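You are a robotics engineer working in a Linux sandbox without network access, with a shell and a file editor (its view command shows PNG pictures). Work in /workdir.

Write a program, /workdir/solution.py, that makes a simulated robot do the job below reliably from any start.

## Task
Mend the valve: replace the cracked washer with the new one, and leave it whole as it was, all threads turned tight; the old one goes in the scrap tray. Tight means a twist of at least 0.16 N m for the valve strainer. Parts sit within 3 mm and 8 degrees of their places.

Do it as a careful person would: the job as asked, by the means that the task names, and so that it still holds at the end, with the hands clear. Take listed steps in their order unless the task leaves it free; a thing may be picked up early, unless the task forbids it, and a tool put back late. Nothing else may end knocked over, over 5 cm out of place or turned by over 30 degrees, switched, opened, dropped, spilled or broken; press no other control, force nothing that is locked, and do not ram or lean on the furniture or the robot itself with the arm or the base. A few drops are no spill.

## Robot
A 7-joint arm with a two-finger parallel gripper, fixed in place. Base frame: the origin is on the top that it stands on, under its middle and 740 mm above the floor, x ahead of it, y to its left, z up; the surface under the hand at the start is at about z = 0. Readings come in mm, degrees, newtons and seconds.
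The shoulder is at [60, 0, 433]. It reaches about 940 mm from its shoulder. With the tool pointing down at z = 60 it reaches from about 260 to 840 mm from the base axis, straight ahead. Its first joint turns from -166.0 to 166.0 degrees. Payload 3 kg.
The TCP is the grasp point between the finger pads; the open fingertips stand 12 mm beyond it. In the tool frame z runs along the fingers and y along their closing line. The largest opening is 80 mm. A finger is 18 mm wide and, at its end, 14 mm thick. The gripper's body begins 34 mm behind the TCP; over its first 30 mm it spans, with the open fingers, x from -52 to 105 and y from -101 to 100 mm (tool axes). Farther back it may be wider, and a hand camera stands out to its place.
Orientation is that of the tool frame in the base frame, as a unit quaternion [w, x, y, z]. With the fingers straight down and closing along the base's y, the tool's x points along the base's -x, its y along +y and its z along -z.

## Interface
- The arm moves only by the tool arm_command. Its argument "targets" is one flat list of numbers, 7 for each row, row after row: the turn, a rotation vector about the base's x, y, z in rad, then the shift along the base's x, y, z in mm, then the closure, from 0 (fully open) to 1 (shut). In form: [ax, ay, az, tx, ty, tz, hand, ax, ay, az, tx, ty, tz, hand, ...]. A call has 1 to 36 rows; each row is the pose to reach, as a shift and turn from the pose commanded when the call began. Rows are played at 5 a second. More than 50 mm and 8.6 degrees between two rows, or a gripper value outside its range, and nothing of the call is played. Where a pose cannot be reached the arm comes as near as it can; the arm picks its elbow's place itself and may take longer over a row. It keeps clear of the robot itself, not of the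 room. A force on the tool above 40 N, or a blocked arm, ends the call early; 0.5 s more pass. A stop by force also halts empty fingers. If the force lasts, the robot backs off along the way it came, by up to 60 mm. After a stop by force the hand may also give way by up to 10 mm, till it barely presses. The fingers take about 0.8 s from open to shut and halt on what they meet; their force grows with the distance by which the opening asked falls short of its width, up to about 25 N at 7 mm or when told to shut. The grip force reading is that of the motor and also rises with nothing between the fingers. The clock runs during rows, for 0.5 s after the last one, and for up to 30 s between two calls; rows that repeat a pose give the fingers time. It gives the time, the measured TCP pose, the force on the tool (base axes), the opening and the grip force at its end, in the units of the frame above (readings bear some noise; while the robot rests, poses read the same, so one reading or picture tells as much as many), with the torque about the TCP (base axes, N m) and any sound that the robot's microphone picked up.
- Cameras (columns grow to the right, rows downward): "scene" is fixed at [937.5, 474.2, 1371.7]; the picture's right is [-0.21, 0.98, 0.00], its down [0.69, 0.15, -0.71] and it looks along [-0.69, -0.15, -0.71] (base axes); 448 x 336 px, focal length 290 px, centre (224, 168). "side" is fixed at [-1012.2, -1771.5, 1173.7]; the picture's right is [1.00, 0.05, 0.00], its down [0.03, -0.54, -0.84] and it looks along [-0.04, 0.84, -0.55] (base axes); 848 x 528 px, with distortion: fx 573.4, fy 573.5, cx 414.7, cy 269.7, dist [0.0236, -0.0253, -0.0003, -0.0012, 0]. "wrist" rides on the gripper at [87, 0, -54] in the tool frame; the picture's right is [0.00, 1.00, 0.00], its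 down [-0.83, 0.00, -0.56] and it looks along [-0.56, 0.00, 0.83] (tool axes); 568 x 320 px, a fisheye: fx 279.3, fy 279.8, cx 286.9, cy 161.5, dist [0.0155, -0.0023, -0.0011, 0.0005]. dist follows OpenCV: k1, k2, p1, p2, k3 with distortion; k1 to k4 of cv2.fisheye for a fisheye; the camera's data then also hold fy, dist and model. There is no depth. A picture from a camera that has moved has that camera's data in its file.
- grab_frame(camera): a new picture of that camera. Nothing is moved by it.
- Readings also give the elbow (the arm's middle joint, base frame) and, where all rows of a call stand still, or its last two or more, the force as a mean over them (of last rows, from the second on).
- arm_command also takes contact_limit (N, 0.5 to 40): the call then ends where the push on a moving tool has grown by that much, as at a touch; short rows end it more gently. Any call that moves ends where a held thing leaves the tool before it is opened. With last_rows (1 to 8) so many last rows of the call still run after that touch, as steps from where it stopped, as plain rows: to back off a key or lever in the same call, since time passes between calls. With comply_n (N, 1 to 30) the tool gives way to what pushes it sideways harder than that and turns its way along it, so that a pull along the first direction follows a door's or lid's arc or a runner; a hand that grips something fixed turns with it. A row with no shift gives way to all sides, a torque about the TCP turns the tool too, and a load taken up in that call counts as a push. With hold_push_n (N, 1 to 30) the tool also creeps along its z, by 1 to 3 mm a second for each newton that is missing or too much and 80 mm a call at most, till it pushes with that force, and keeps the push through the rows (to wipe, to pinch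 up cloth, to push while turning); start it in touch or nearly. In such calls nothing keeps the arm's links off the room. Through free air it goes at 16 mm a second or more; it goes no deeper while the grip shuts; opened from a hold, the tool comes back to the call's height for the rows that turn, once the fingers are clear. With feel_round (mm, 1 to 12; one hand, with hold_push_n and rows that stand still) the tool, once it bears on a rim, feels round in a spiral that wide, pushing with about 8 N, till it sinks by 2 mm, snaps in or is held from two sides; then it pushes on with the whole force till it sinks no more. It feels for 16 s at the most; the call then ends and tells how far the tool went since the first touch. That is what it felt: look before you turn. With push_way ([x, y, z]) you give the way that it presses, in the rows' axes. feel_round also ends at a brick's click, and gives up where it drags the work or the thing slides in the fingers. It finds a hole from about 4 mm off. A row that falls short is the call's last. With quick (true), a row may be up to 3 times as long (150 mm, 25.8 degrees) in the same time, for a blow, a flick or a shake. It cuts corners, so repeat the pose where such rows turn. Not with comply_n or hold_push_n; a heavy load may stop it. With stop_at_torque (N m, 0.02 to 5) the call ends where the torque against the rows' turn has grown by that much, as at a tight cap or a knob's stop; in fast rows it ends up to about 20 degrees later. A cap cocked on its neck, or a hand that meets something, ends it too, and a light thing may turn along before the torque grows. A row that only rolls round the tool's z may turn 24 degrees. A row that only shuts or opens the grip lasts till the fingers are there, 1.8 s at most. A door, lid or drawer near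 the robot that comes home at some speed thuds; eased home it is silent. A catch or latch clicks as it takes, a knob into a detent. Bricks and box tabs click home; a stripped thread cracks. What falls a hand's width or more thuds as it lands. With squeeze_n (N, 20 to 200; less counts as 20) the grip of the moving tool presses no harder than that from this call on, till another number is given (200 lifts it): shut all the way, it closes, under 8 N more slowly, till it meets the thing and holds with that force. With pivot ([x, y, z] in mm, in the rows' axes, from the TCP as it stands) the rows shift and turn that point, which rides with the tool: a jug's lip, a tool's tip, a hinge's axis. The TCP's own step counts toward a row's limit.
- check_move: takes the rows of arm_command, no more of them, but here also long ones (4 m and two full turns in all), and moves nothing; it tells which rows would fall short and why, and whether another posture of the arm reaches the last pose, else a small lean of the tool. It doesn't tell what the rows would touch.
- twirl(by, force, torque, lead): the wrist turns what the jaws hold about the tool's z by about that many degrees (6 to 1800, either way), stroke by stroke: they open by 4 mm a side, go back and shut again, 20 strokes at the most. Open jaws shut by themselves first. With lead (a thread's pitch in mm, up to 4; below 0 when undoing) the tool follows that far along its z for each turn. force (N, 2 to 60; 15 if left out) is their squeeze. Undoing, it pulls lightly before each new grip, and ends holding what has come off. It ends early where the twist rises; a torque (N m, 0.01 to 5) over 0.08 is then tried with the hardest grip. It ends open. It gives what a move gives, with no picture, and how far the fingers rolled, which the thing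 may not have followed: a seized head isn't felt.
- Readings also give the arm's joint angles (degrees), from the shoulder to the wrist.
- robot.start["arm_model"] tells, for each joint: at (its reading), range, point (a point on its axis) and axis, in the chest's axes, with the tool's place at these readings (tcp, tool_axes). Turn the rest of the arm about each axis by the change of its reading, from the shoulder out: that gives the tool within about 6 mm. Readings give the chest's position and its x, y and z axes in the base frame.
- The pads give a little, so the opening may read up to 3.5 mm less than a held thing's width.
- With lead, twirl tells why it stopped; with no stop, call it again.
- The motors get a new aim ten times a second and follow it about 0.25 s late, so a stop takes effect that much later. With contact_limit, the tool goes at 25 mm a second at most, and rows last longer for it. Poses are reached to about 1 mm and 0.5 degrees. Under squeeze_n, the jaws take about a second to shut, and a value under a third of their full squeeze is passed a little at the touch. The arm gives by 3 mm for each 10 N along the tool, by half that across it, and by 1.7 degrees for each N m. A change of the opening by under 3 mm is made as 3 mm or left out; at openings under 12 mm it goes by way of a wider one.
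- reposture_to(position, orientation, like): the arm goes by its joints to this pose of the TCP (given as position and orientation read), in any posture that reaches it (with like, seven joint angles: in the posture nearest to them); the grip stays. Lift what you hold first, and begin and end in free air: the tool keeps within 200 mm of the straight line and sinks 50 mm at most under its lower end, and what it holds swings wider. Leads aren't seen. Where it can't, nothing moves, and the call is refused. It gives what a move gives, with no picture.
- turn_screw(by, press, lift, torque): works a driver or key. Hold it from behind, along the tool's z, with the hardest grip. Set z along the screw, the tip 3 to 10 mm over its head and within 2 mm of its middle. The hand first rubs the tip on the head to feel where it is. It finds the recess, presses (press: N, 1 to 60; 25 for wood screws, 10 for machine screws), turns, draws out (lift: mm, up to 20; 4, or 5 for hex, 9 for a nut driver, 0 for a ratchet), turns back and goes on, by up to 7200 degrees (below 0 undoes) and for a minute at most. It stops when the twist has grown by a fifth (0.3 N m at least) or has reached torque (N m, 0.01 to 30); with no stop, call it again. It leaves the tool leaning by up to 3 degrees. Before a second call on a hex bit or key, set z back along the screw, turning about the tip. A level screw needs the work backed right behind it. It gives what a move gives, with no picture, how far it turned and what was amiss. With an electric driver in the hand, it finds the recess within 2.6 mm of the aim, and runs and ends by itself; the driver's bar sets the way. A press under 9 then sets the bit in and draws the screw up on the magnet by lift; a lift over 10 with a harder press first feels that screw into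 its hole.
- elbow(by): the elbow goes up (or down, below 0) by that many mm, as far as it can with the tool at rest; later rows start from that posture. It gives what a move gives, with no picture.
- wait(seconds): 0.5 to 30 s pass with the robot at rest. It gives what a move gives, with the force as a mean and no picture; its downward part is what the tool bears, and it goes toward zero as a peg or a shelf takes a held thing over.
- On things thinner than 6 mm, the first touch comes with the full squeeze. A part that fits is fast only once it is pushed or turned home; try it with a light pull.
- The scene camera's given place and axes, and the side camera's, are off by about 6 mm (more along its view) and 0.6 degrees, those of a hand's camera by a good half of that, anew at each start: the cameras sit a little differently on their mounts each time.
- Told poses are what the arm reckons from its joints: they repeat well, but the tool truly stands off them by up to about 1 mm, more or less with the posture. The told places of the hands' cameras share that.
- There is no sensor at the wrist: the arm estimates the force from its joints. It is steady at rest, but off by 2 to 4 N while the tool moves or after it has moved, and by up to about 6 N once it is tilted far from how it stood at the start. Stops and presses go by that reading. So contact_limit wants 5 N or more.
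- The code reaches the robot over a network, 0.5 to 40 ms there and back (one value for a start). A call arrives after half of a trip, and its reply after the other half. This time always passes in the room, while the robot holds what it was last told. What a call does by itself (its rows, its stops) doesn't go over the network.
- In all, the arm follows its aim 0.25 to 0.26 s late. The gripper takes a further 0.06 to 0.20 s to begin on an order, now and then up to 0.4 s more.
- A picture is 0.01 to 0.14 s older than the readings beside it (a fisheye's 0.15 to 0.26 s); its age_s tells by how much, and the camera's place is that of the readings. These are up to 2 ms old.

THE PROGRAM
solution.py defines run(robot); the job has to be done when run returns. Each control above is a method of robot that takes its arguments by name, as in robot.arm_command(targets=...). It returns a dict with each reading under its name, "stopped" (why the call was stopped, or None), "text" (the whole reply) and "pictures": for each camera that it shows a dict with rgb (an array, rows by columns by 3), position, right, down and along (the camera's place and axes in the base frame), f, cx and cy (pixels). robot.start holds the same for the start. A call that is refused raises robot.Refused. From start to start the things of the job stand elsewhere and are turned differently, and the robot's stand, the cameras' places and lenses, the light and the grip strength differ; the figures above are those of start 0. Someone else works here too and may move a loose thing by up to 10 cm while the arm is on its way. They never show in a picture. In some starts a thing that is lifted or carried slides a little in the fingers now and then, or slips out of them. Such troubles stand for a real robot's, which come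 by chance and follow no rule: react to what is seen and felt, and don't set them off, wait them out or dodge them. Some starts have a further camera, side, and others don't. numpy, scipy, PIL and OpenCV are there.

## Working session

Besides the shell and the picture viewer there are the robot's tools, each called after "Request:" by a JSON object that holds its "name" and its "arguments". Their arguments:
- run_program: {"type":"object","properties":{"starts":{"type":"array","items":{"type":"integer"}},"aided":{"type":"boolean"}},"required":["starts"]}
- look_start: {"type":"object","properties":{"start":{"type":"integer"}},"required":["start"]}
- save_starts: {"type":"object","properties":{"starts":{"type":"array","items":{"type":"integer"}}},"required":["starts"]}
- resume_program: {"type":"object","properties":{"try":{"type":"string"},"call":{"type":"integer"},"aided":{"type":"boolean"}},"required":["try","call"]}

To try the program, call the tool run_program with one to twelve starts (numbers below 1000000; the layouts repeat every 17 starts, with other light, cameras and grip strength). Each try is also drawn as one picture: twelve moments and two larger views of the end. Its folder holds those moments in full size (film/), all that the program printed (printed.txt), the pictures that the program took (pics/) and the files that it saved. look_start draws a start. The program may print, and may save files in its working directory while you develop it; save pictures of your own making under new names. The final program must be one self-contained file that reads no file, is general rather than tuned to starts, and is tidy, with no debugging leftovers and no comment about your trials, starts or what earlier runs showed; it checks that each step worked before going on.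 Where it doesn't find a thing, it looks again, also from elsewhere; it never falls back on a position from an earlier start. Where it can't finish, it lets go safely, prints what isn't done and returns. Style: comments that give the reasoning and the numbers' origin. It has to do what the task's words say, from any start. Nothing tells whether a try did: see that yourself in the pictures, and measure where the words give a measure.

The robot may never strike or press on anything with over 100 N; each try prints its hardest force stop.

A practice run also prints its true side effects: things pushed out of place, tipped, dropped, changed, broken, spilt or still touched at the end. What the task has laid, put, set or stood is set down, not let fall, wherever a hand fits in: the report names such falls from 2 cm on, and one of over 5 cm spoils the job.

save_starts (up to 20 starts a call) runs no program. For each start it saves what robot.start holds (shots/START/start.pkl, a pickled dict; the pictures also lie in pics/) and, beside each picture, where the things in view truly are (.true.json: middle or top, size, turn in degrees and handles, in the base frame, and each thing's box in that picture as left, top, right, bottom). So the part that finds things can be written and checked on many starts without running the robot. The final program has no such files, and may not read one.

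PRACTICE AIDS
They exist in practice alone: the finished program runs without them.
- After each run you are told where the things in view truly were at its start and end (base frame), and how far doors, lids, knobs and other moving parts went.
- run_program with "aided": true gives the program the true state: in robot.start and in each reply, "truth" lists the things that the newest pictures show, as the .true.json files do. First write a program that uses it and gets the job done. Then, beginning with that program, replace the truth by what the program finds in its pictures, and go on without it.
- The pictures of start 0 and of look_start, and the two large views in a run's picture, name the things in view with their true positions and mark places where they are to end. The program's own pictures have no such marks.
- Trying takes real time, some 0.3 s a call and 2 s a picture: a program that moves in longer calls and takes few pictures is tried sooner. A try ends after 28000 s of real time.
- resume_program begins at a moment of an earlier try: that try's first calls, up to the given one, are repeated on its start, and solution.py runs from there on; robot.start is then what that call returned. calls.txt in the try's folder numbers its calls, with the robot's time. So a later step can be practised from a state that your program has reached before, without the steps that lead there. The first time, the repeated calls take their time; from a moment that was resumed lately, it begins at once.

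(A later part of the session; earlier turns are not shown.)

View /workdir/v/wrist.png

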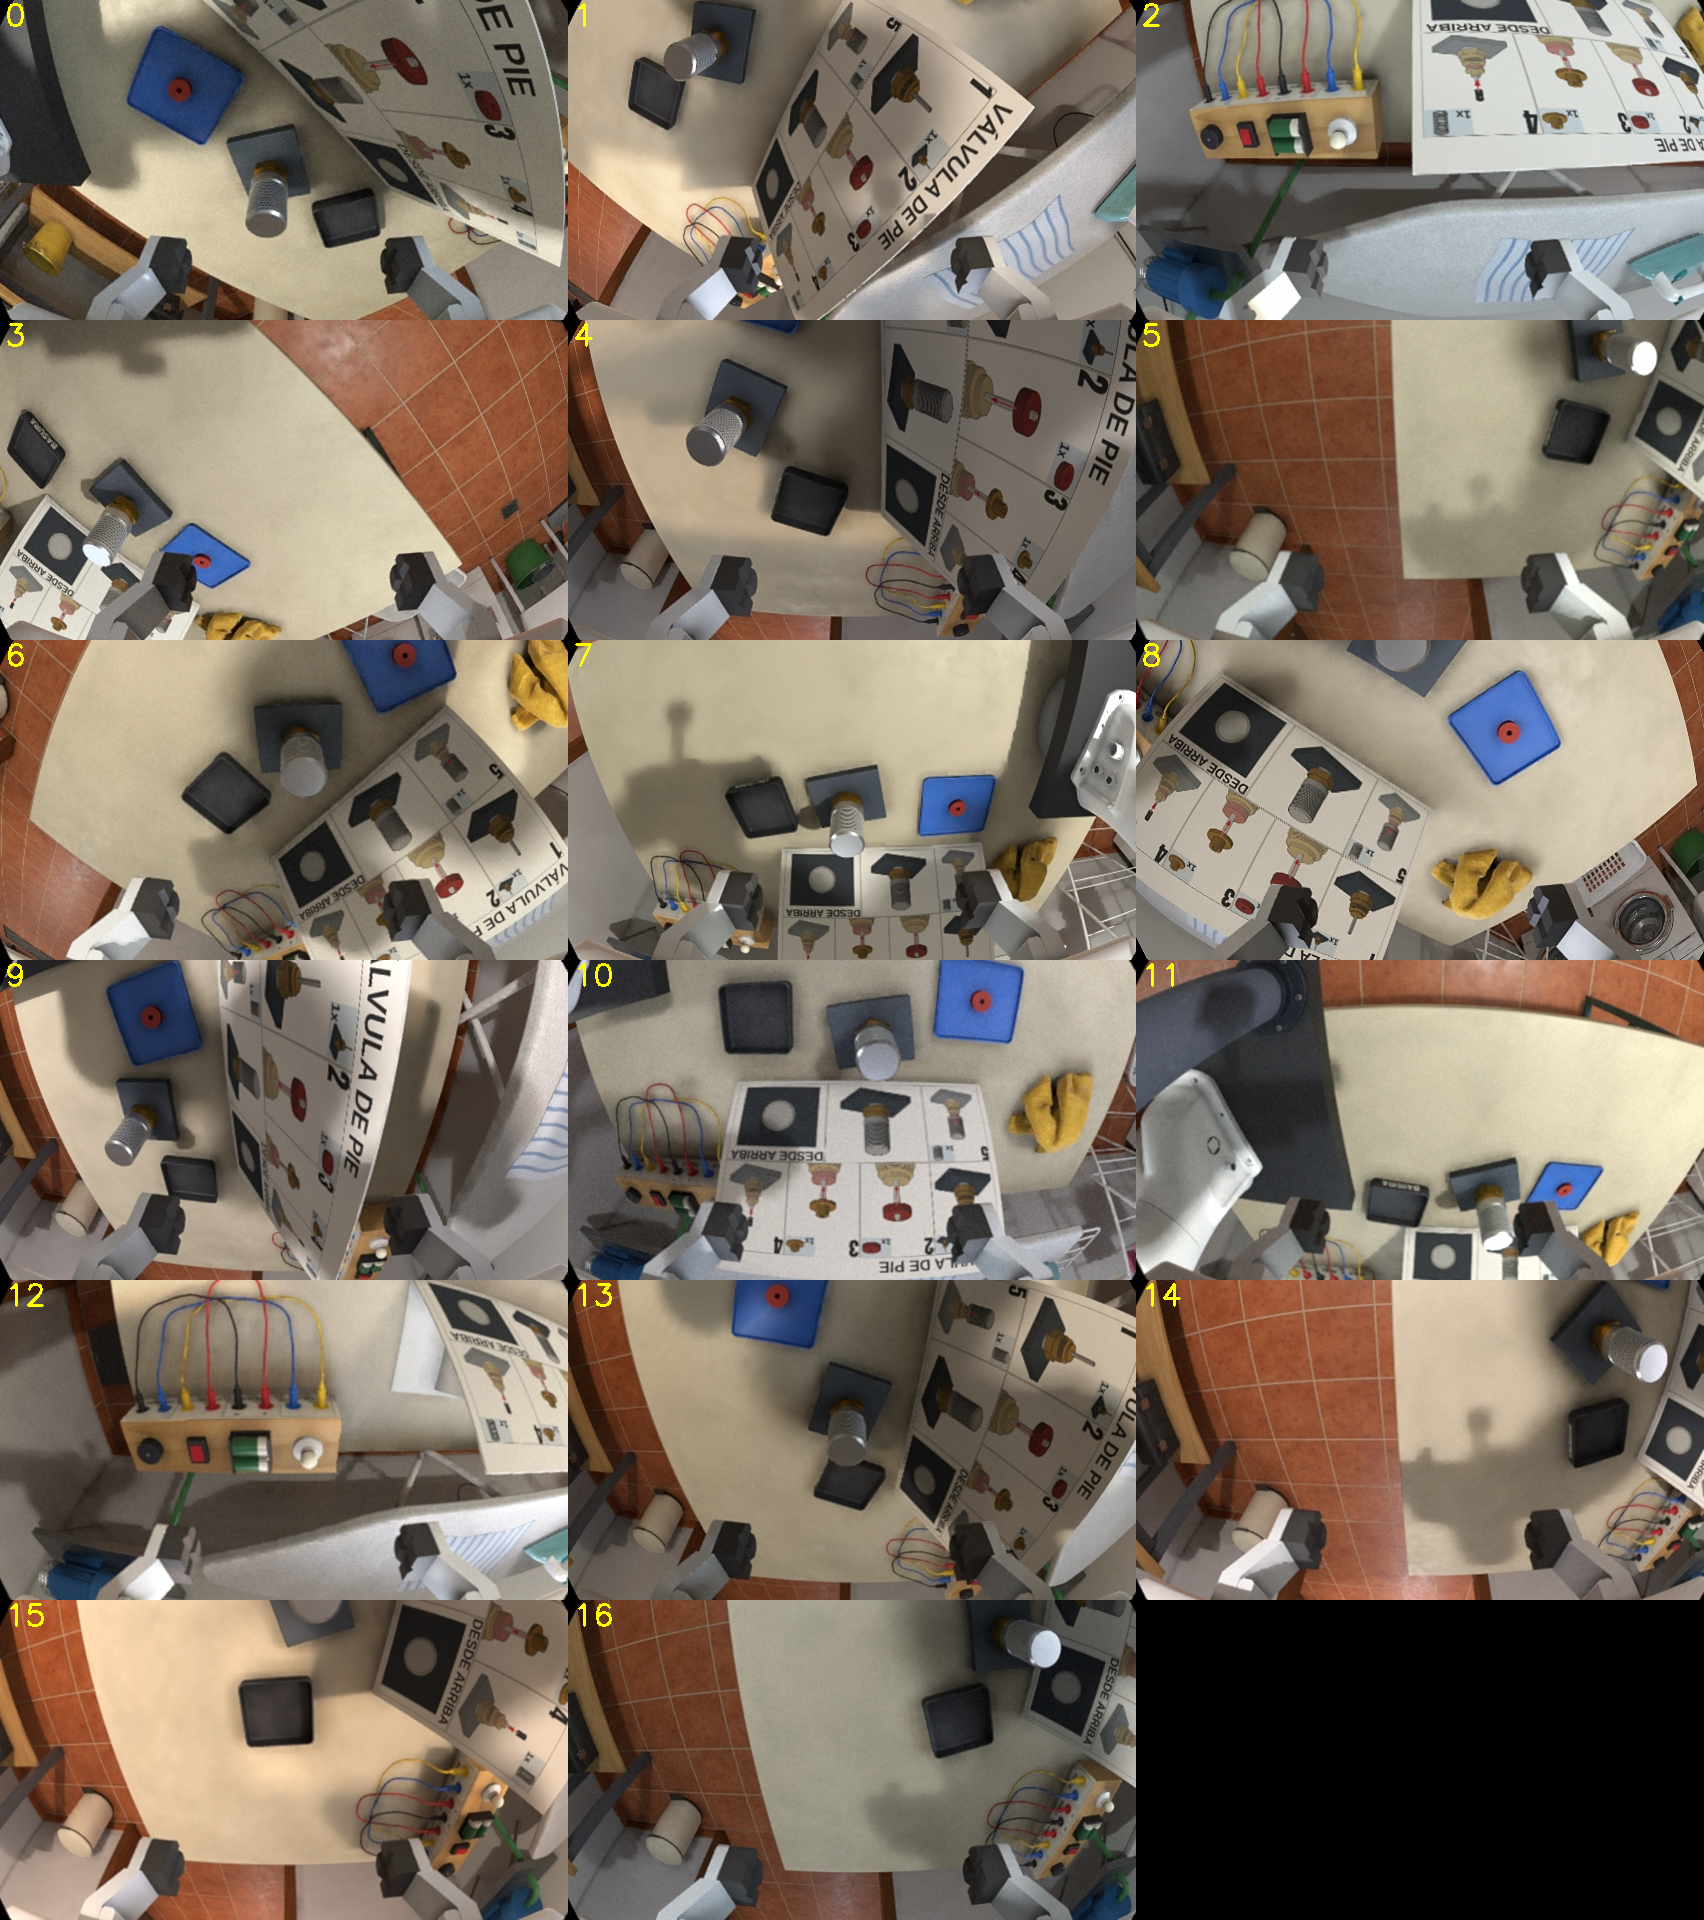

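View /workdir/v/scene.png

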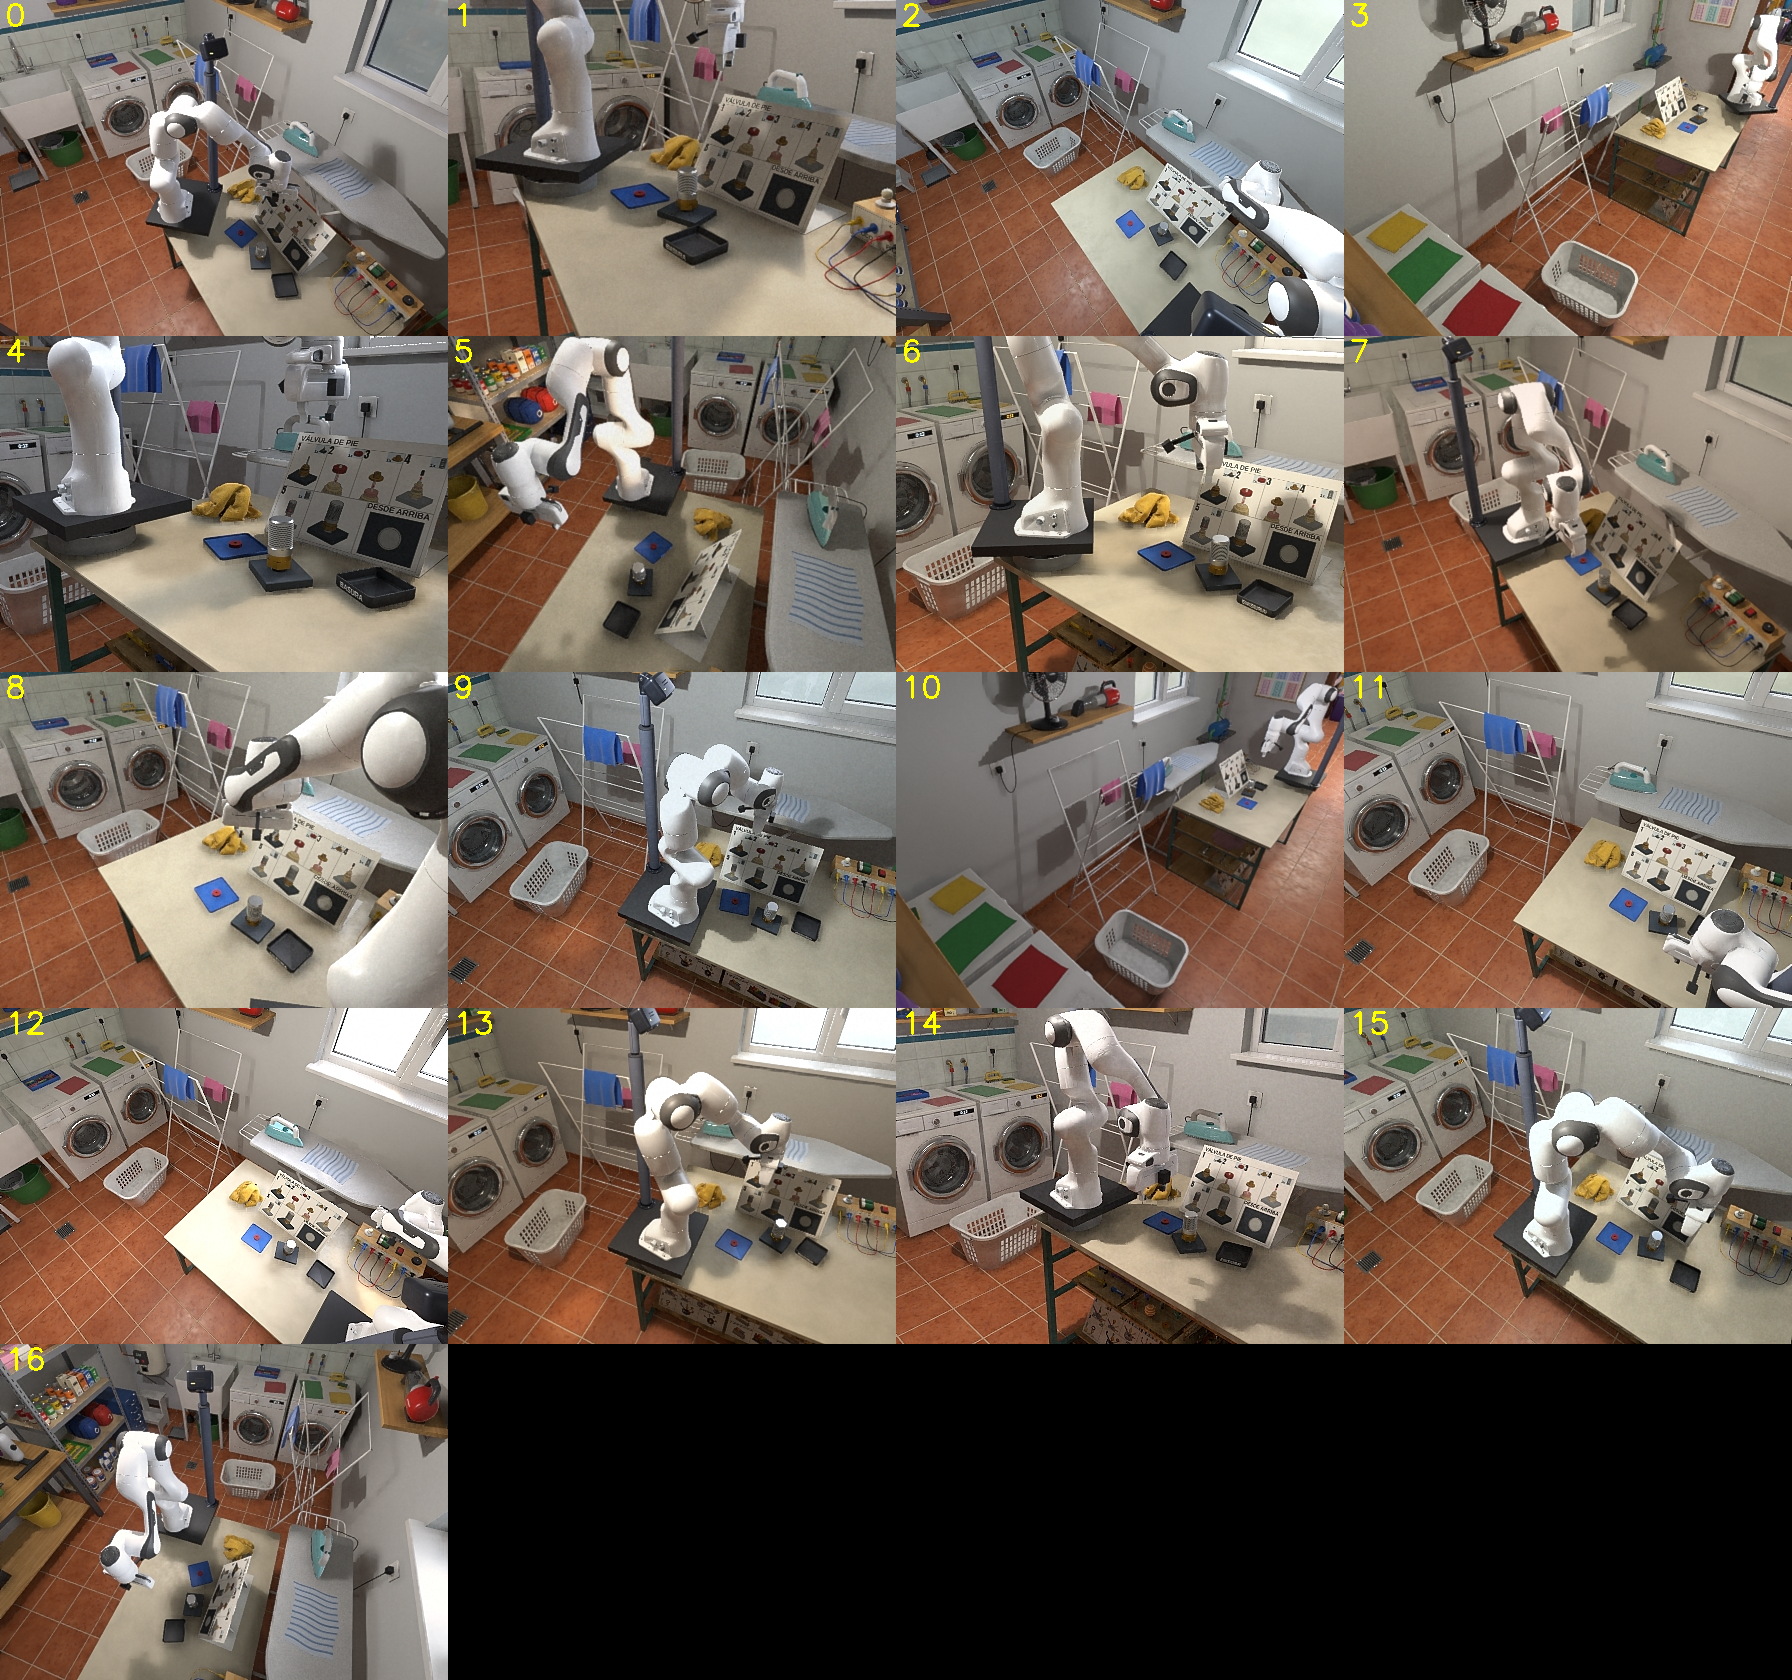

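```bash
cd /workdir; cat > lib.py <<'E'
import numpy as np, cv2, pickle, json, glob
def axes(p): return np.array([p['right'],p['down'],p['along']],float)
def project(p,P):
    P=np.asarray(P,float); c=(P-np.asarray(p['position']))@axes(p).T
    fx=p['f']; fy=p.get('fy',fx)
    if p.get('model')=='fisheye':
        r=np.hypot(c[...,0],c[...,1])+1e-9; th=np.arctan2(r,c[...,2]); k=p['dist']
        td=th*(1+k[0]*th**2+k[1]*th**4+k[2]*th**6+k[3]*th**8)
        x=c[...,0]/r*td; y=c[...,1]/r*td
    else:
        x=c[...,0]/c[...,2]; y=c[...,1]/c[...,2]
        if 'dist' in p:
            k1,k2,p1,p2,k3=p['dist']; r2=x*x+y*y; g=1+k1*r2+k2*r2**2+k3*r2**3
            x,y=x*g+2*p1*x*y+p2*(r2+2*x*x), y*g+p1*(r2+2*y*y)+2*p2*x*y
    return np.stack([x*fx+p['cx'],y*fy+p['cy']],-1)
def start(i): return pickle.load(open(f'/workdir/shots/{i}/start.pkl','rb'))
def truth(i):
    seen={}
    for f in glob.glob(f'/workdir/shots/{i}/pics/*.true.json'):
        for t in json.load(open(f))['things']: seen.setdefault(t['name'],t)
    return seen
def loadpic(f):
    p=json.load(open(f[:-4]+'.json')); p['rgb']=cv2.imread(f)[:,:,::-1].copy()
    for k in ('position','right','down','along','dist'):
        if k in p: p[k]=np.array(p[k],float)
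    return p
def sample(p,P,inter=cv2.INTER_CUBIC):
    uv=project(p,P).astype(np.float32)
    return cv2.remap(p['rgb'],uv[...,0],uv[...,1],inter)
E
python3 -c "
from lib import *
out=[]
for i,cam in ((4,'side'),(1,'wrist')):
    t=truth(i)['foot valve leaflet']; p=start(i)['pictures'][cam]
    a=np.radians(t['yaw']); ex=np.array([np.cos(a),np.sin(a),0]); ey=np.array([-ex[1],ex[0],0])
    c=np.array(t['centre']); c[2]=0
    u,v=np.meshgrid(np.arange(-230,230,.4),np.arange(320,-10,-.4))
    P=c+u[...,None]*ex+(-96+v[...,None]*np.sin(np.radians(28)))*ey+v[...,None]*np.array([0,0,np.cos(np.radians(28))])
    out.append(sample(p,P))
cv2.imwrite('v/leaf.png',np.vstack(out)[:,:,::-1])
"
```

```text
(no output)
```

View /workdir/v/leaf.png

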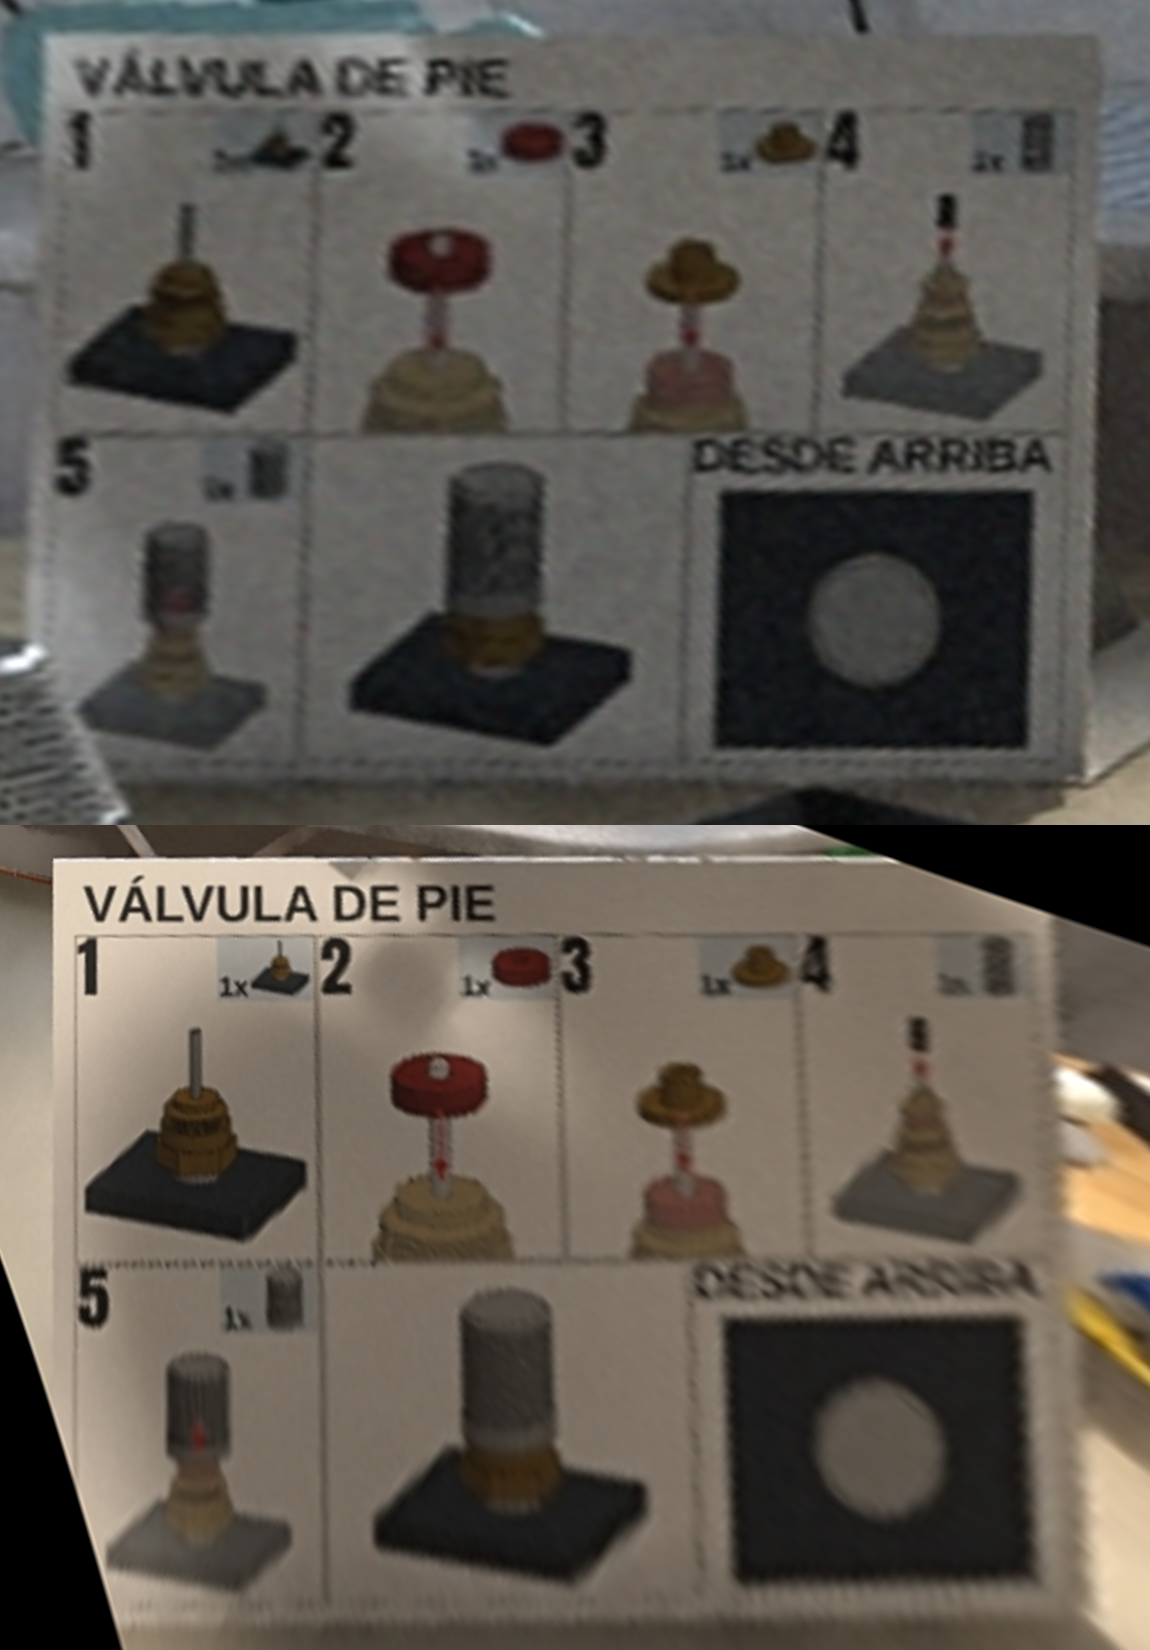

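```bash
cd /workdir; cat > base_explore.py <<'E'
import numpy as np, cv2, pickle
from scipy.spatial.transform import Rotation as Rot

def down(yaw, lean=0):
    """yaw: heading (deg) of the side the camera looks to"""
    return Rot.from_euler('z', yaw, degrees=True) * Rot.from_quat([0, 1, 0, 0]) * Rot.from_euler('y', lean, degrees=True)

class Arm:
    def __init__(s, robot):
        s.robot = robot; s.r = robot.start; s.hand = 0.0; s.truth = {}; s.n=0
        s.take(robot.start,'start')
    def take(s, r, what=''):
        s.r = r
        for t in r.get('truth', []) or []:
            s.truth[t['name']] = t
        print(what, 't', r['time'], 'p', r['position'], 'F', r['ft_force'], 'T', r['torque'], 'gap', r['finger_gap'], r['grip_force'], 'j', r['joint angles'], 'stop', r['stopped'])
        extra=[l for l in r['text'].split('\n') if l.split(':')[0] not in ('time','position','orientation','ft_force','torque','finger_gap','grip_force','joint angles','elbow','chest position','chest axes')]
        if extra: print('     ',extra)
        return r
    @property
    def p(s): return np.array(s.r['position'], float)
    @property
    def R(s):
        w, x, y, z = s.r['orientation']; return Rot.from_quat([x, y, z, w])
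    def move(s, p=None, R=None, step=45, hold=0, **kw):
        d = np.zeros(3) if p is None else np.array(p, float) - s.p
        a = np.zeros(3) if R is None else (R * s.R.inv()).as_rotvec()
        n = int(max(1, np.ceil(np.linalg.norm(d) / step), np.ceil(np.degrees(np.linalg.norm(a)) / 8)))
        rows = [[*(a * k / n), *(d * k / n), s.hand] for k in list(range(1, n + 1))+[n]*hold]
        return s.take(s.robot.arm_command(targets=[float(x) for r in rows for x in r], **kw), f'move {None if p is None else np.round(p,1)}')
    def grip(s, gap, rows=1, **kw):
        s.hand = 1 - gap / 80
        return s.take(s.robot.arm_command(targets=[0, 0, 0, 0, 0, 0, s.hand] * rows, **kw), f'grip {gap}')
    def look(s, cam='wrist'):
        r = s.robot.grab_frame(camera=cam)
        for t in r.get('truth', []) or []:
            s.truth[t['name']] = t
            if 'valve' in t['name'] or 'washer' in t['name']: print('   T', t)
        return r
E
cp base_explore.py solution.py; cat >> solution.py <<'E'

def run(robot):
    a = Arm(robot)
    v = np.array(a.truth['foot valve']['centre']); yaw = a.truth['foot valve leaflet']['yaw'] + 90
    at = lambda z, d=(0,0): [v[0]+d[0], v[1]+d[1], z]
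    a.move(at(330), down(yaw))
    print(list(a.r.keys()), list(a.r['pictures']))
    r=a.look(); print(list(r.keys()), r['text'])
    a.move(at(220), down(yaw)); a.look()
    a.move(at(160), down(yaw)); a.look()
    a.move(at(115), down(yaw)); a.look()
    a.take(robot.twirl(by=-720, force=20, lead=-2), 'twirl'); a.look()
E
```

```text
(no output)
```

Request:
{"name": "run_program", "arguments": {"starts": [4], "aided": true}}

```text
start 4: the program ran to its end; ended at 77 s after 10 calls; force stops 0; side effects: none; picture: runs/002_start4/film.png
truly, at the start (base frame, mm): foot valve middle [481.0, 181.0, 63.0], turned -30.0 degrees; new washer middle [294.0, 235.0, 9.0], turned -112.0 degrees; valve strainer middle [481.0, 181.0, 95.0], turned -30.0 degrees; scrap tray inside top [650.0, 266.0, 4.0], turned -22.0 degrees; foot valve leaflet middle [472.0, 479.0, 133.0], turned 2.0 degrees; valve parts dish middle [294.0, 235.0, 5.0], turned -22.0 degrees; scrap tray middle [650.0, 266.0, 13.0], turned -22.0 degrees
truly, at the end (base frame, mm): foot valve middle [481.0, 181.0, 63.0], turned -30.0 degrees; new washer middle [294.0, 235.0, 9.0], turned -112.0 degrees; valve strainer middle [481.0, 181.0, 99.0], turned -29.0 degrees; scrap tray inside top [650.0, 266.0, 4.0], turned -22.0 degrees; scrap tray middle [650.0, 266.0, 13.0], turned -22.0 degrees; valve parts dish middle [294.0, 235.0, 5.0], turned -22.0 degrees; foot valve leaflet middle [472.0, 479.0, 133.0], turned 2.0 degrees; pink sewing box left front ear middle [394.0, 99.0, -203.0], turned to -0.0 degrees (shut 90.0, open 0.0); pink sewing box left side middle [272.0, 99.0, -203.0], turned to 0.0 degrees (shut 90.0, open 0.0)
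truly, parts that move: pink sewing box left front ear turns from 90 (shut) to 0 (open) degrees: -0 at the start, -0 to -0 on the way, -0 at the end; pink sewing box left side turns from 90 (shut) to 0 (open) degrees: 0 at the start, 0 to 0 on the way, 0 at the end
  T {'name': 'new washer', 'centre': [294.0, 235.0, 9.0], 'size': [33.0, 33.0, 9.0], 'yaw': -112.0, 'tilt': 0, 'foot_top_z': [4.0, 13.0]}
   T {'name': 'valve strainer', 'centre': [481.0, 181.0, 95.0], 'size': [52.0, 52.0, 73.0], 'yaw': -30.0, 'tilt': 0, 'foot_top_z': [58.0, 131.0]}
   T {'name': 'valve parts dish', 'centre': [294.0, 235.0, 5.0], 'size': [140.0, 130.0, 10.0], 'yaw': -22.0, 'tilt': 0, 'foot_top_z': [0.0, 10.0]}
   T {'name': 'foot valve leaflet', 'centre': [472.0, 479.0, 133.0], 'size': [420.0, 193.0, 265.0], 'yaw': 2.0, 'tilt': 0, 'foot_top_z': [0.0, 265.0]}
move [481. 181. 115.] t 6.3 p [480.4, 182.0, 115.2] F [0.9, -0.5, -0.1] T [0.01, 0.0, -0.04] gap 80.0 0.1 j [30.6, 26.0, -5.1, 142.4, 10.7, 11.9, -76.6] stop None
      ["joints allow a turn about the tool's z of: [230.0, -190.0]"]
   T {'name': 'foot valve', 'centre': [481.0, 181.0, 63.0], 'size': [120.0, 100.0, 125.0], 'yaw': -30.0, 'tilt': 0, 'foot_top_z': [0.0, 125.0]}
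   T {'name': 'new washer', 'centre': [294.0, 235.0, 9.0], 'size': [33.0, 33.0, 9.0], 'yaw': -112.0, 'tilt': 0, 'foot_top_z': [4.0, 13.0]}
   T {'name': 'valve strainer', 'centre': [481.0, 181.0, 95.0], 'size': [52.0, 52.0, 73.0], 'yaw': -30.0, 'tilt': 0, 'foot_top_z': [58.0, 131.0]}
   T {'name': 'valve parts dish', 'centre': [294.0, 235.0, 5.0], 'size': [140.0, 130.0, 10.0], 'yaw': -22.0, 'tilt': 0, 'foot_top_z': [0.0, 10.0]}
   T {'name': 'foot valve leaflet', 'centre': [472.0, 479.0, 133.0], 'size': [420.0, 193.0, 265.0], 'yaw': 2.0, 'tilt': 0, 'foot_top_z': [0.0, 265.0]}
twirl t 77.2 p [480.8, 181.0, 119.3] F [0.4, -0.7, -0.9] T [-0.06, -0.08, -0.1] gap 66.0 0.3 j [7.3, 26.0, 12.0, 142.0, -19.0, 13.6, -54.9] stop None
      ['mean force: [0.49, -0.8, -0.91]', 'fingers rolled: -720.0', 'strokes: 7']
   T {'name': 'foot valve', 'centre': [481.0, 181.0, 63.0], 'size': [120.0, 100.0, 125.0], 'yaw': -30.0, 'tilt': 0, 'foot_top_z': [0.0, 125.0]}
   T {'name': 'new washer', 'centre': [294.0, 235.0, 9.0], 'size': [33.0, 33.0, 9.0], 'yaw': -112.0, 'tilt': 0, 'foot_top_z': [4.0, 13.0]}
   T {'name': 'valve strainer', 'centre': [481.0, 181.0, 99.0], 'size': [52.0, 52.0, 73.0], 'yaw': -29.0, 'tilt': 0, 'foot_top_z': [62.0, 135.0]}
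   T {'name': 'valve parts dish', 'centre': [294.0, 235.0, 5.0], 'size': [140.0, 130.0, 10.0], 'yaw': -22.0, 'tilt': 0, 'foot_top_z': [0.0, 10.0]}
   T {'name': 'foot valve leaflet', 'centre': [472.0, 479.0, 133.0], 'size': [420.0, 193.0, 265.0], 'yaw': 2.0, 'tilt': 0, 'foot_top_z': [0.0, 265.0]}
```

```bash
cd /workdir/runs/002_start4; ls . pics film; cat calls.txt; grep -v '^   T' printed.txt
```

```text
.:
calls.txt
film
film.png
pics
printed.txt
solution.py

film:
00_0s.png
01_0s.png
02_5s.png
03_5s.png
04_5s.png
05_5s.png
06_77s.png
07_77s.png
08_77s.png
09_77s.png
10_77s.png
11_77s.png

pics:
000_scene.json
000_scene.png
000_side.json
000_side.png
000_wrist.json
000_wrist.png
002_wrist.json
002_wrist.png
004_wrist.json
004_wrist.png
007_wrist.json
007_wrist.png
009_wrist.json
009_wrist.png
012_wrist.json
012_wrist.png
1 3.0 s arm_command
2 3.0 s grab_frame
3 4.3 s arm_command
4 4.4 s grab_frame
5 5.3 s arm_command
6 5.3 s grab_frame
7 6.3 s arm_command
8 6.3 s grab_frame
9 77.2 s twirl
10 77.2 s grab_frame
start t 0.0 p [439.4, 346.5, 326.0] F [0.0, 0.0, 0.0] T [0.0, 0.0, 0.0] gap 80.0 0.0 j [41.9, 2.4, 0.5, 132.5, 0.0, 45.1, 42.4] stop None
move [481. 181. 330.] t 3.0 p [480.6, 180.8, 330.0] F [0.5, 0.6, 1.5] T [0.03, 0.15, 0.01] gap 80.0 0.1 j [33.6, -7.0, -10.4, 143.0, -1.8, 43.9, -67.7] stop None
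      ["joints allow a turn about the tool's z of: [190.0, -140.0]"]
['stopped', 'text', 'time', 'position', 'orientation', 'ft_force', 'torque', 'finger_gap', 'grip_force', 'joint angles', 'elbow', "joints allow a turn about the tool's z of", 'chest position', 'chest axes', 'truth', 'pictures'] []
['stopped', 'text', 'taken', 'truth', 'pictures'] taken
move [481. 181. 220.] t 4.3 p [481.4, 181.1, 219.6] F [1.4, -0.1, 0.1] T [0.07, 0.19, -0.11] gap 80.0 0.0 j [33.0, 8.3, -9.3, 145.5, 2.9, 26.3, -70.4] stop None
      ["joints allow a turn about the tool's z of: [230.0, -140.0]"]
move [481. 181. 160.] t 5.3 p [481.4, 180.7, 160.1] F [0.8, 0.2, -0.1] T [-0.05, -0.1, -0.06] gap 80.0 0.1 j [33.2, 18.2, -8.4, 144.4, 8.5, 17.7, -75.0] stop None
      ["joints allow a turn about the tool's z of: [230.0, -180.0]"]
move [481. 181. 115.] t 6.3 p [480.4, 182.0, 115.2] F [0.9, -0.5, -0.1] T [0.01, 0.0, -0.04] gap 80.0 0.1 j [30.6, 26.0, -5.1, 142.4, 10.7, 11.9, -76.6] stop None
      ["joints allow a turn about the tool's z of: [230.0, -190.0]"]
twirl t 77.2 p [480.8, 181.0, 119.3] F [0.4, -0.7, -0.9] T [-0.06, -0.08, -0.1] gap 66.0 0.3 j [7.3, 26.0, 12.0, 142.0, -19.0, 13.6, -54.9] stop None
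      ['mean force: [0.49, -0.8, -0.91]', 'fingers rolled: -720.0', 'strokes: 7']
```

View /workdir/runs/002_start4/film.png

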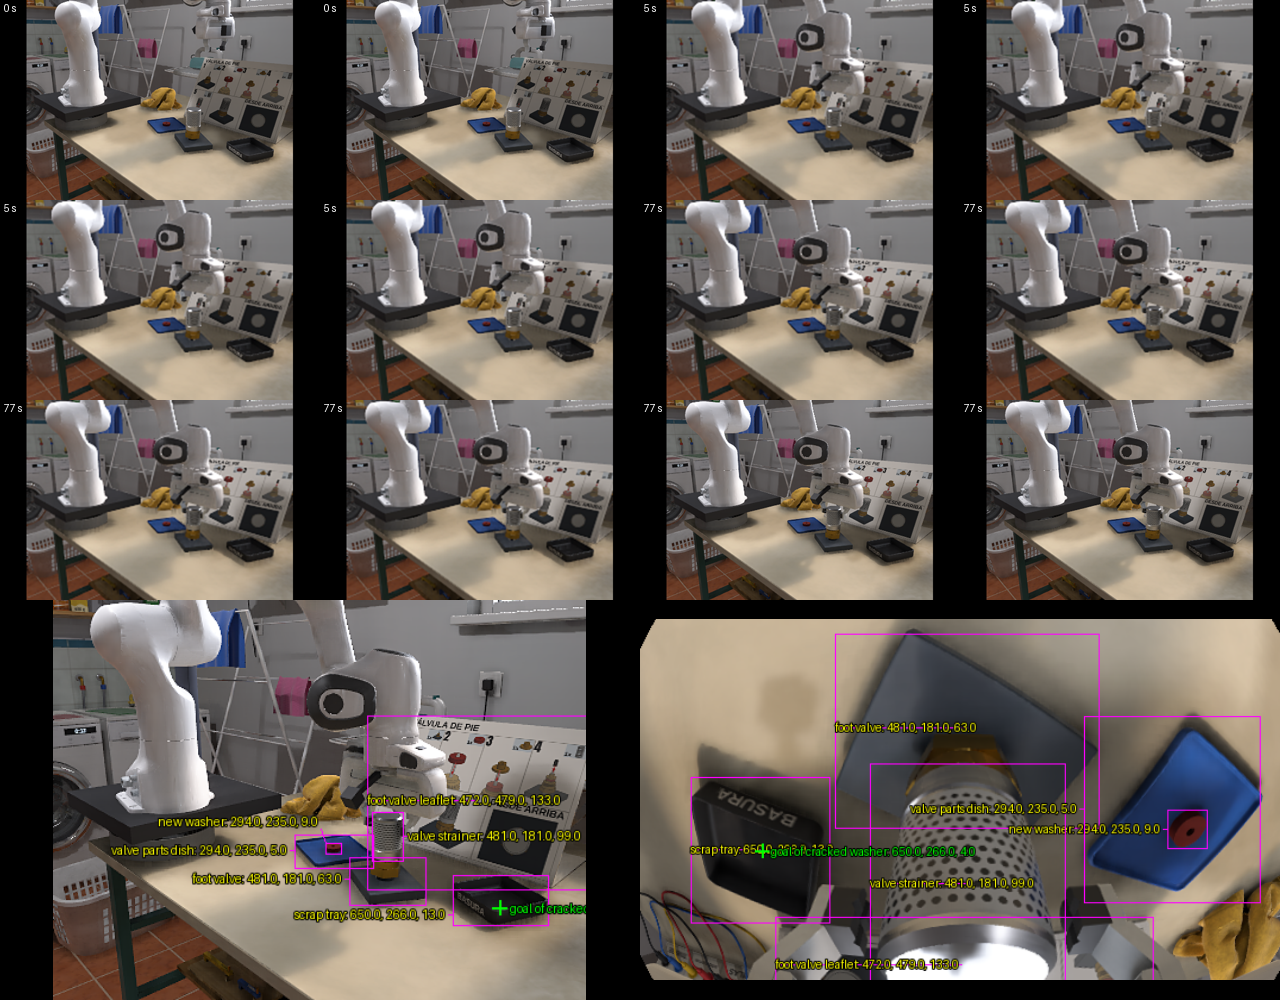

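```bash
cd /workdir; sed -i "s/if 'valve' in t\['name'\] or 'washer' in t\['name'\]: print('   T', t)/if not any(w in t['name'] for w in ('leaflet','dish','tray','shirt','lead','plug','board','box')): print('   T', t['name'], t.get('centre'), t.get('size'), t.get('yaw'), t.get('tilt'), t.get('foot_top_z'))/; s/'chest axes')\]/'chest axes',\"joints allow a turn about the tool's z of\")]/" base_explore.py; cp base_explore.py solution.py; cat >> solution.py <<'E'

def run(robot):
    a = Arm(robot)
    v = np.array([481,181]); yaw=92
    at = lambda z, d=(0,0): [v[0]+d[0], v[1]+d[1], z]
    a.take(robot.twirl(by=-1200, force=20, lead=-2), 'twirl'); a.look()
    if a.r['finger_gap']>55: return
    a.hand=1
    a.move(a.p+[0,0,30], contact_limit=10); a.look()
    a.move(a.p+[0,0,55], contact_limit=10); a.look(); a.look('side')
    a.move(at(205,(130,-80)), down(yaw)); a.look()
    a.move(at(70,(130,-80)))
    a.move(at(50,(130,-80)), step=2, contact_limit=6); a.look()
    a.grip(80); a.look()
    a.move(at(200,(130,-80))); a.look()
    a.move(at(200)); a.look()
    a.move(at(150)); a.look()
    a.move(at(115)); a.look()
    a.move(at(150))
    a.move(at(150,(0,-20)), down(yaw,-45)); a.look(); a.look('side')
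E
```

```text
(no output)
```

Request:
{"name": "resume_program", "arguments": {"try": "002_start4", "call": 10, "aided": true}}

```text
start 4: the program ran to its end; ended at 135 s after 26 calls; force stops 0; side effects: none; picture: runs/003_start4/film.png
truly, at the start (base frame, mm): foot valve middle [481.0, 181.0, 63.0], turned -30.0 degrees; new washer middle [294.0, 235.0, 9.0], turned -112.0 degrees; valve strainer middle [481.0, 181.0, 95.0], turned -30.0 degrees; scrap tray inside top [650.0, 266.0, 4.0], turned -22.0 degrees; foot valve leaflet middle [472.0, 479.0, 133.0], turned 2.0 degrees; valve parts dish middle [294.0, 235.0, 5.0], turned -22.0 degrees; scrap tray middle [650.0, 266.0, 13.0], turned -22.0 degrees
truly, at the end (base frame, mm): foot valve middle [481.0, 181.0, 63.0], turned -30.0 degrees; new washer middle [294.0, 235.0, 9.0], turned -112.0 degrees; valve poppet middle [481.0, 181.0, 93.0], turned -30.0 degrees; valve spring middle [481.0, 181.0, 113.0], turned -30.0 degrees; valve strainer middle [612.0, 100.0, 37.0], turned -29.0 degrees; cracked washer middle [481.0, 181.0, 80.0], turned -30.0 degrees; scrap tray inside top [650.0, 266.0, 4.0], turned -22.0 degrees; scrap tray middle [650.0, 266.0, 13.0], turned -22.0 degrees; valve parts dish middle [294.0, 235.0, 5.0], turned -22.0 degrees; foot valve leaflet middle [472.0, 479.0, 133.0], turned 2.0 degrees; pink sewing box left front ear middle [394.0, 99.0, -203.0], turned to -0.0 degrees (shut 90.0, open 0.0); pink sewing box left side middle [272.0, 99.0, -203.0], turned to 0.0 degrees (shut 90.0, open 0.0)
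truly, parts that move: pink sewing box left front ear turns from 90 (shut) to 0 (open) degrees: -0 at the start, -0 to -0 on the way, -0 at the end; pink sewing box left side turns from 90 (shut) to 0 (open) degrees: 0 at the start, 0 to 0 on the way, 0 at the end
 1.4] T [-0.29, 0.05, 0.15] gap 80.0 0.1 j [-8.4, 22.9, 26.4, 142.4, -30.8, 19.6, -46.8] stop None
   T foot valve [481.0, 181.0, 63.0] [120.0, 100.0, 125.0] -30.0 0 [0.0, 125.0]
   T new washer [294.0, 235.0, 9.0] [33.0, 33.0, 9.0] -112.0 0 [4.0, 13.0]
   T valve poppet [481.0, 181.0, 93.0] [35.0, 35.0, 16.0] -30.0 0 [85.0, 101.0]
   T valve spring [481.0, 181.0, 113.0] [14.0, 14.0, 25.0] -30.0 0 [101.0, 126.0]
   T valve strainer [612.0, 100.0, 37.0] [52.0, 52.0, 73.0] -29.0 0 [0.0, 73.0]
   T cracked washer [481.0, 181.0, 80.0] [33.0, 33.0, 9.0] -30.0 0 [76.0, 85.0]
move [481 181 115] t 132.0 p [480.3, 180.9, 115.0] F [-0.5, 1.0, 0.9] T [-0.14, -0.05, 0.18] gap 80.0 0.1 j [-3.3, 28.5, 20.1, 140.4, -36.7, 15.7, -42.1] stop None
   T foot valve [481.0, 181.0, 63.0] [120.0, 100.0, 125.0] -30.0 0 [0.0, 125.0]
   T new washer [294.0, 235.0, 9.0] [33.0, 33.0, 9.0] -112.0 0 [4.0, 13.0]
   T valve poppet [481.0, 181.0, 93.0] [35.0, 35.0, 16.0] -30.0 0 [85.0, 101.0]
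   T valve spring [481.0, 181.0, 113.0] [14.0, 14.0, 25.0] -30.0 0 [101.0, 126.0]
   T valve strainer [612.0, 100.0, 37.0] [52.0, 52.0, 73.0] -29.0 0 [0.0, 73.0]
   T cracked washer [481.0, 181.0, 80.0] [33.0, 33.0, 9.0] -30.0 0 [76.0, 85.0]
move [481 181 150] t 132.8 p [480.3, 180.9, 150.5] F [-0.2, 1.0, -0.2] T [-0.08, -0.06, 0.06] gap 80.0 0.1 j [-8.6, 22.6, 26.5, 142.8, -30.8, 19.4, -46.7] stop None
move [481 161 150] t 134.5 p [482.4, 160.7, 150.0] F [-0.2, 3.4, 1.2] T [-0.6, -0.13, 0.11] gap 80.0 0.0 j [-64.8, 58.2, 58.5, 146.3, -20.2, 12.3, -87.9] stop None
   T foot valve [481.0, 181.0, 63.0] [120.0, 100.0, 125.0] -30.0 0 [0.0, 125.0]
   T new washer [294.0, 235.0, 9.0] [33.0, 33.0, 9.0] -112.0 0 [4.0, 13.0]
   T valve poppet [481.0, 181.0, 93.0] [35.0, 35.0, 16.0] -30.0 0 [85.0, 101.0]
   T valve spring [481.0, 181.0, 113.0] [14.0, 14.0, 25.0] -30.0 0 [101.0, 126.0]
   T valve strainer [612.0, 100.0, 37.0] [52.0, 52.0, 73.0] -29.0 0 [0.0, 73.0]
   T cracked washer [481.0, 181.0, 80.0] [33.0, 33.0, 9.0] -30.0 0 [76.0, 85.0]
   T foot valve [481.0, 181.0, 63.0] [120.0, 100.0, 125.0] -30.0 0 [0.0, 125.0]
   T new washer [294.0, 235.0, 9.0] [33.0, 33.0, 9.0] -112.0 0 [4.0, 13.0]
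   T valve poppet [481.0, 181.0, 93.0] [35.0, 35.0, 16.0] -30.0 0 [85.0, 101.0]
   T valve spring [481.0, 181.0, 113.0] [14.0, 14.0, 25.0] -30.0 0 [101.0, 126.0]
   T valve strainer [612.0, 100.0, 37.0] [52.0, 52.0, 73.0] -29.0 0 [0.0, 73.0]
   T cracked washer [481.0, 181.0, 80.0] [33.0, 33.0, 9.0] -30.0 0 [76.0, 85.0]
```

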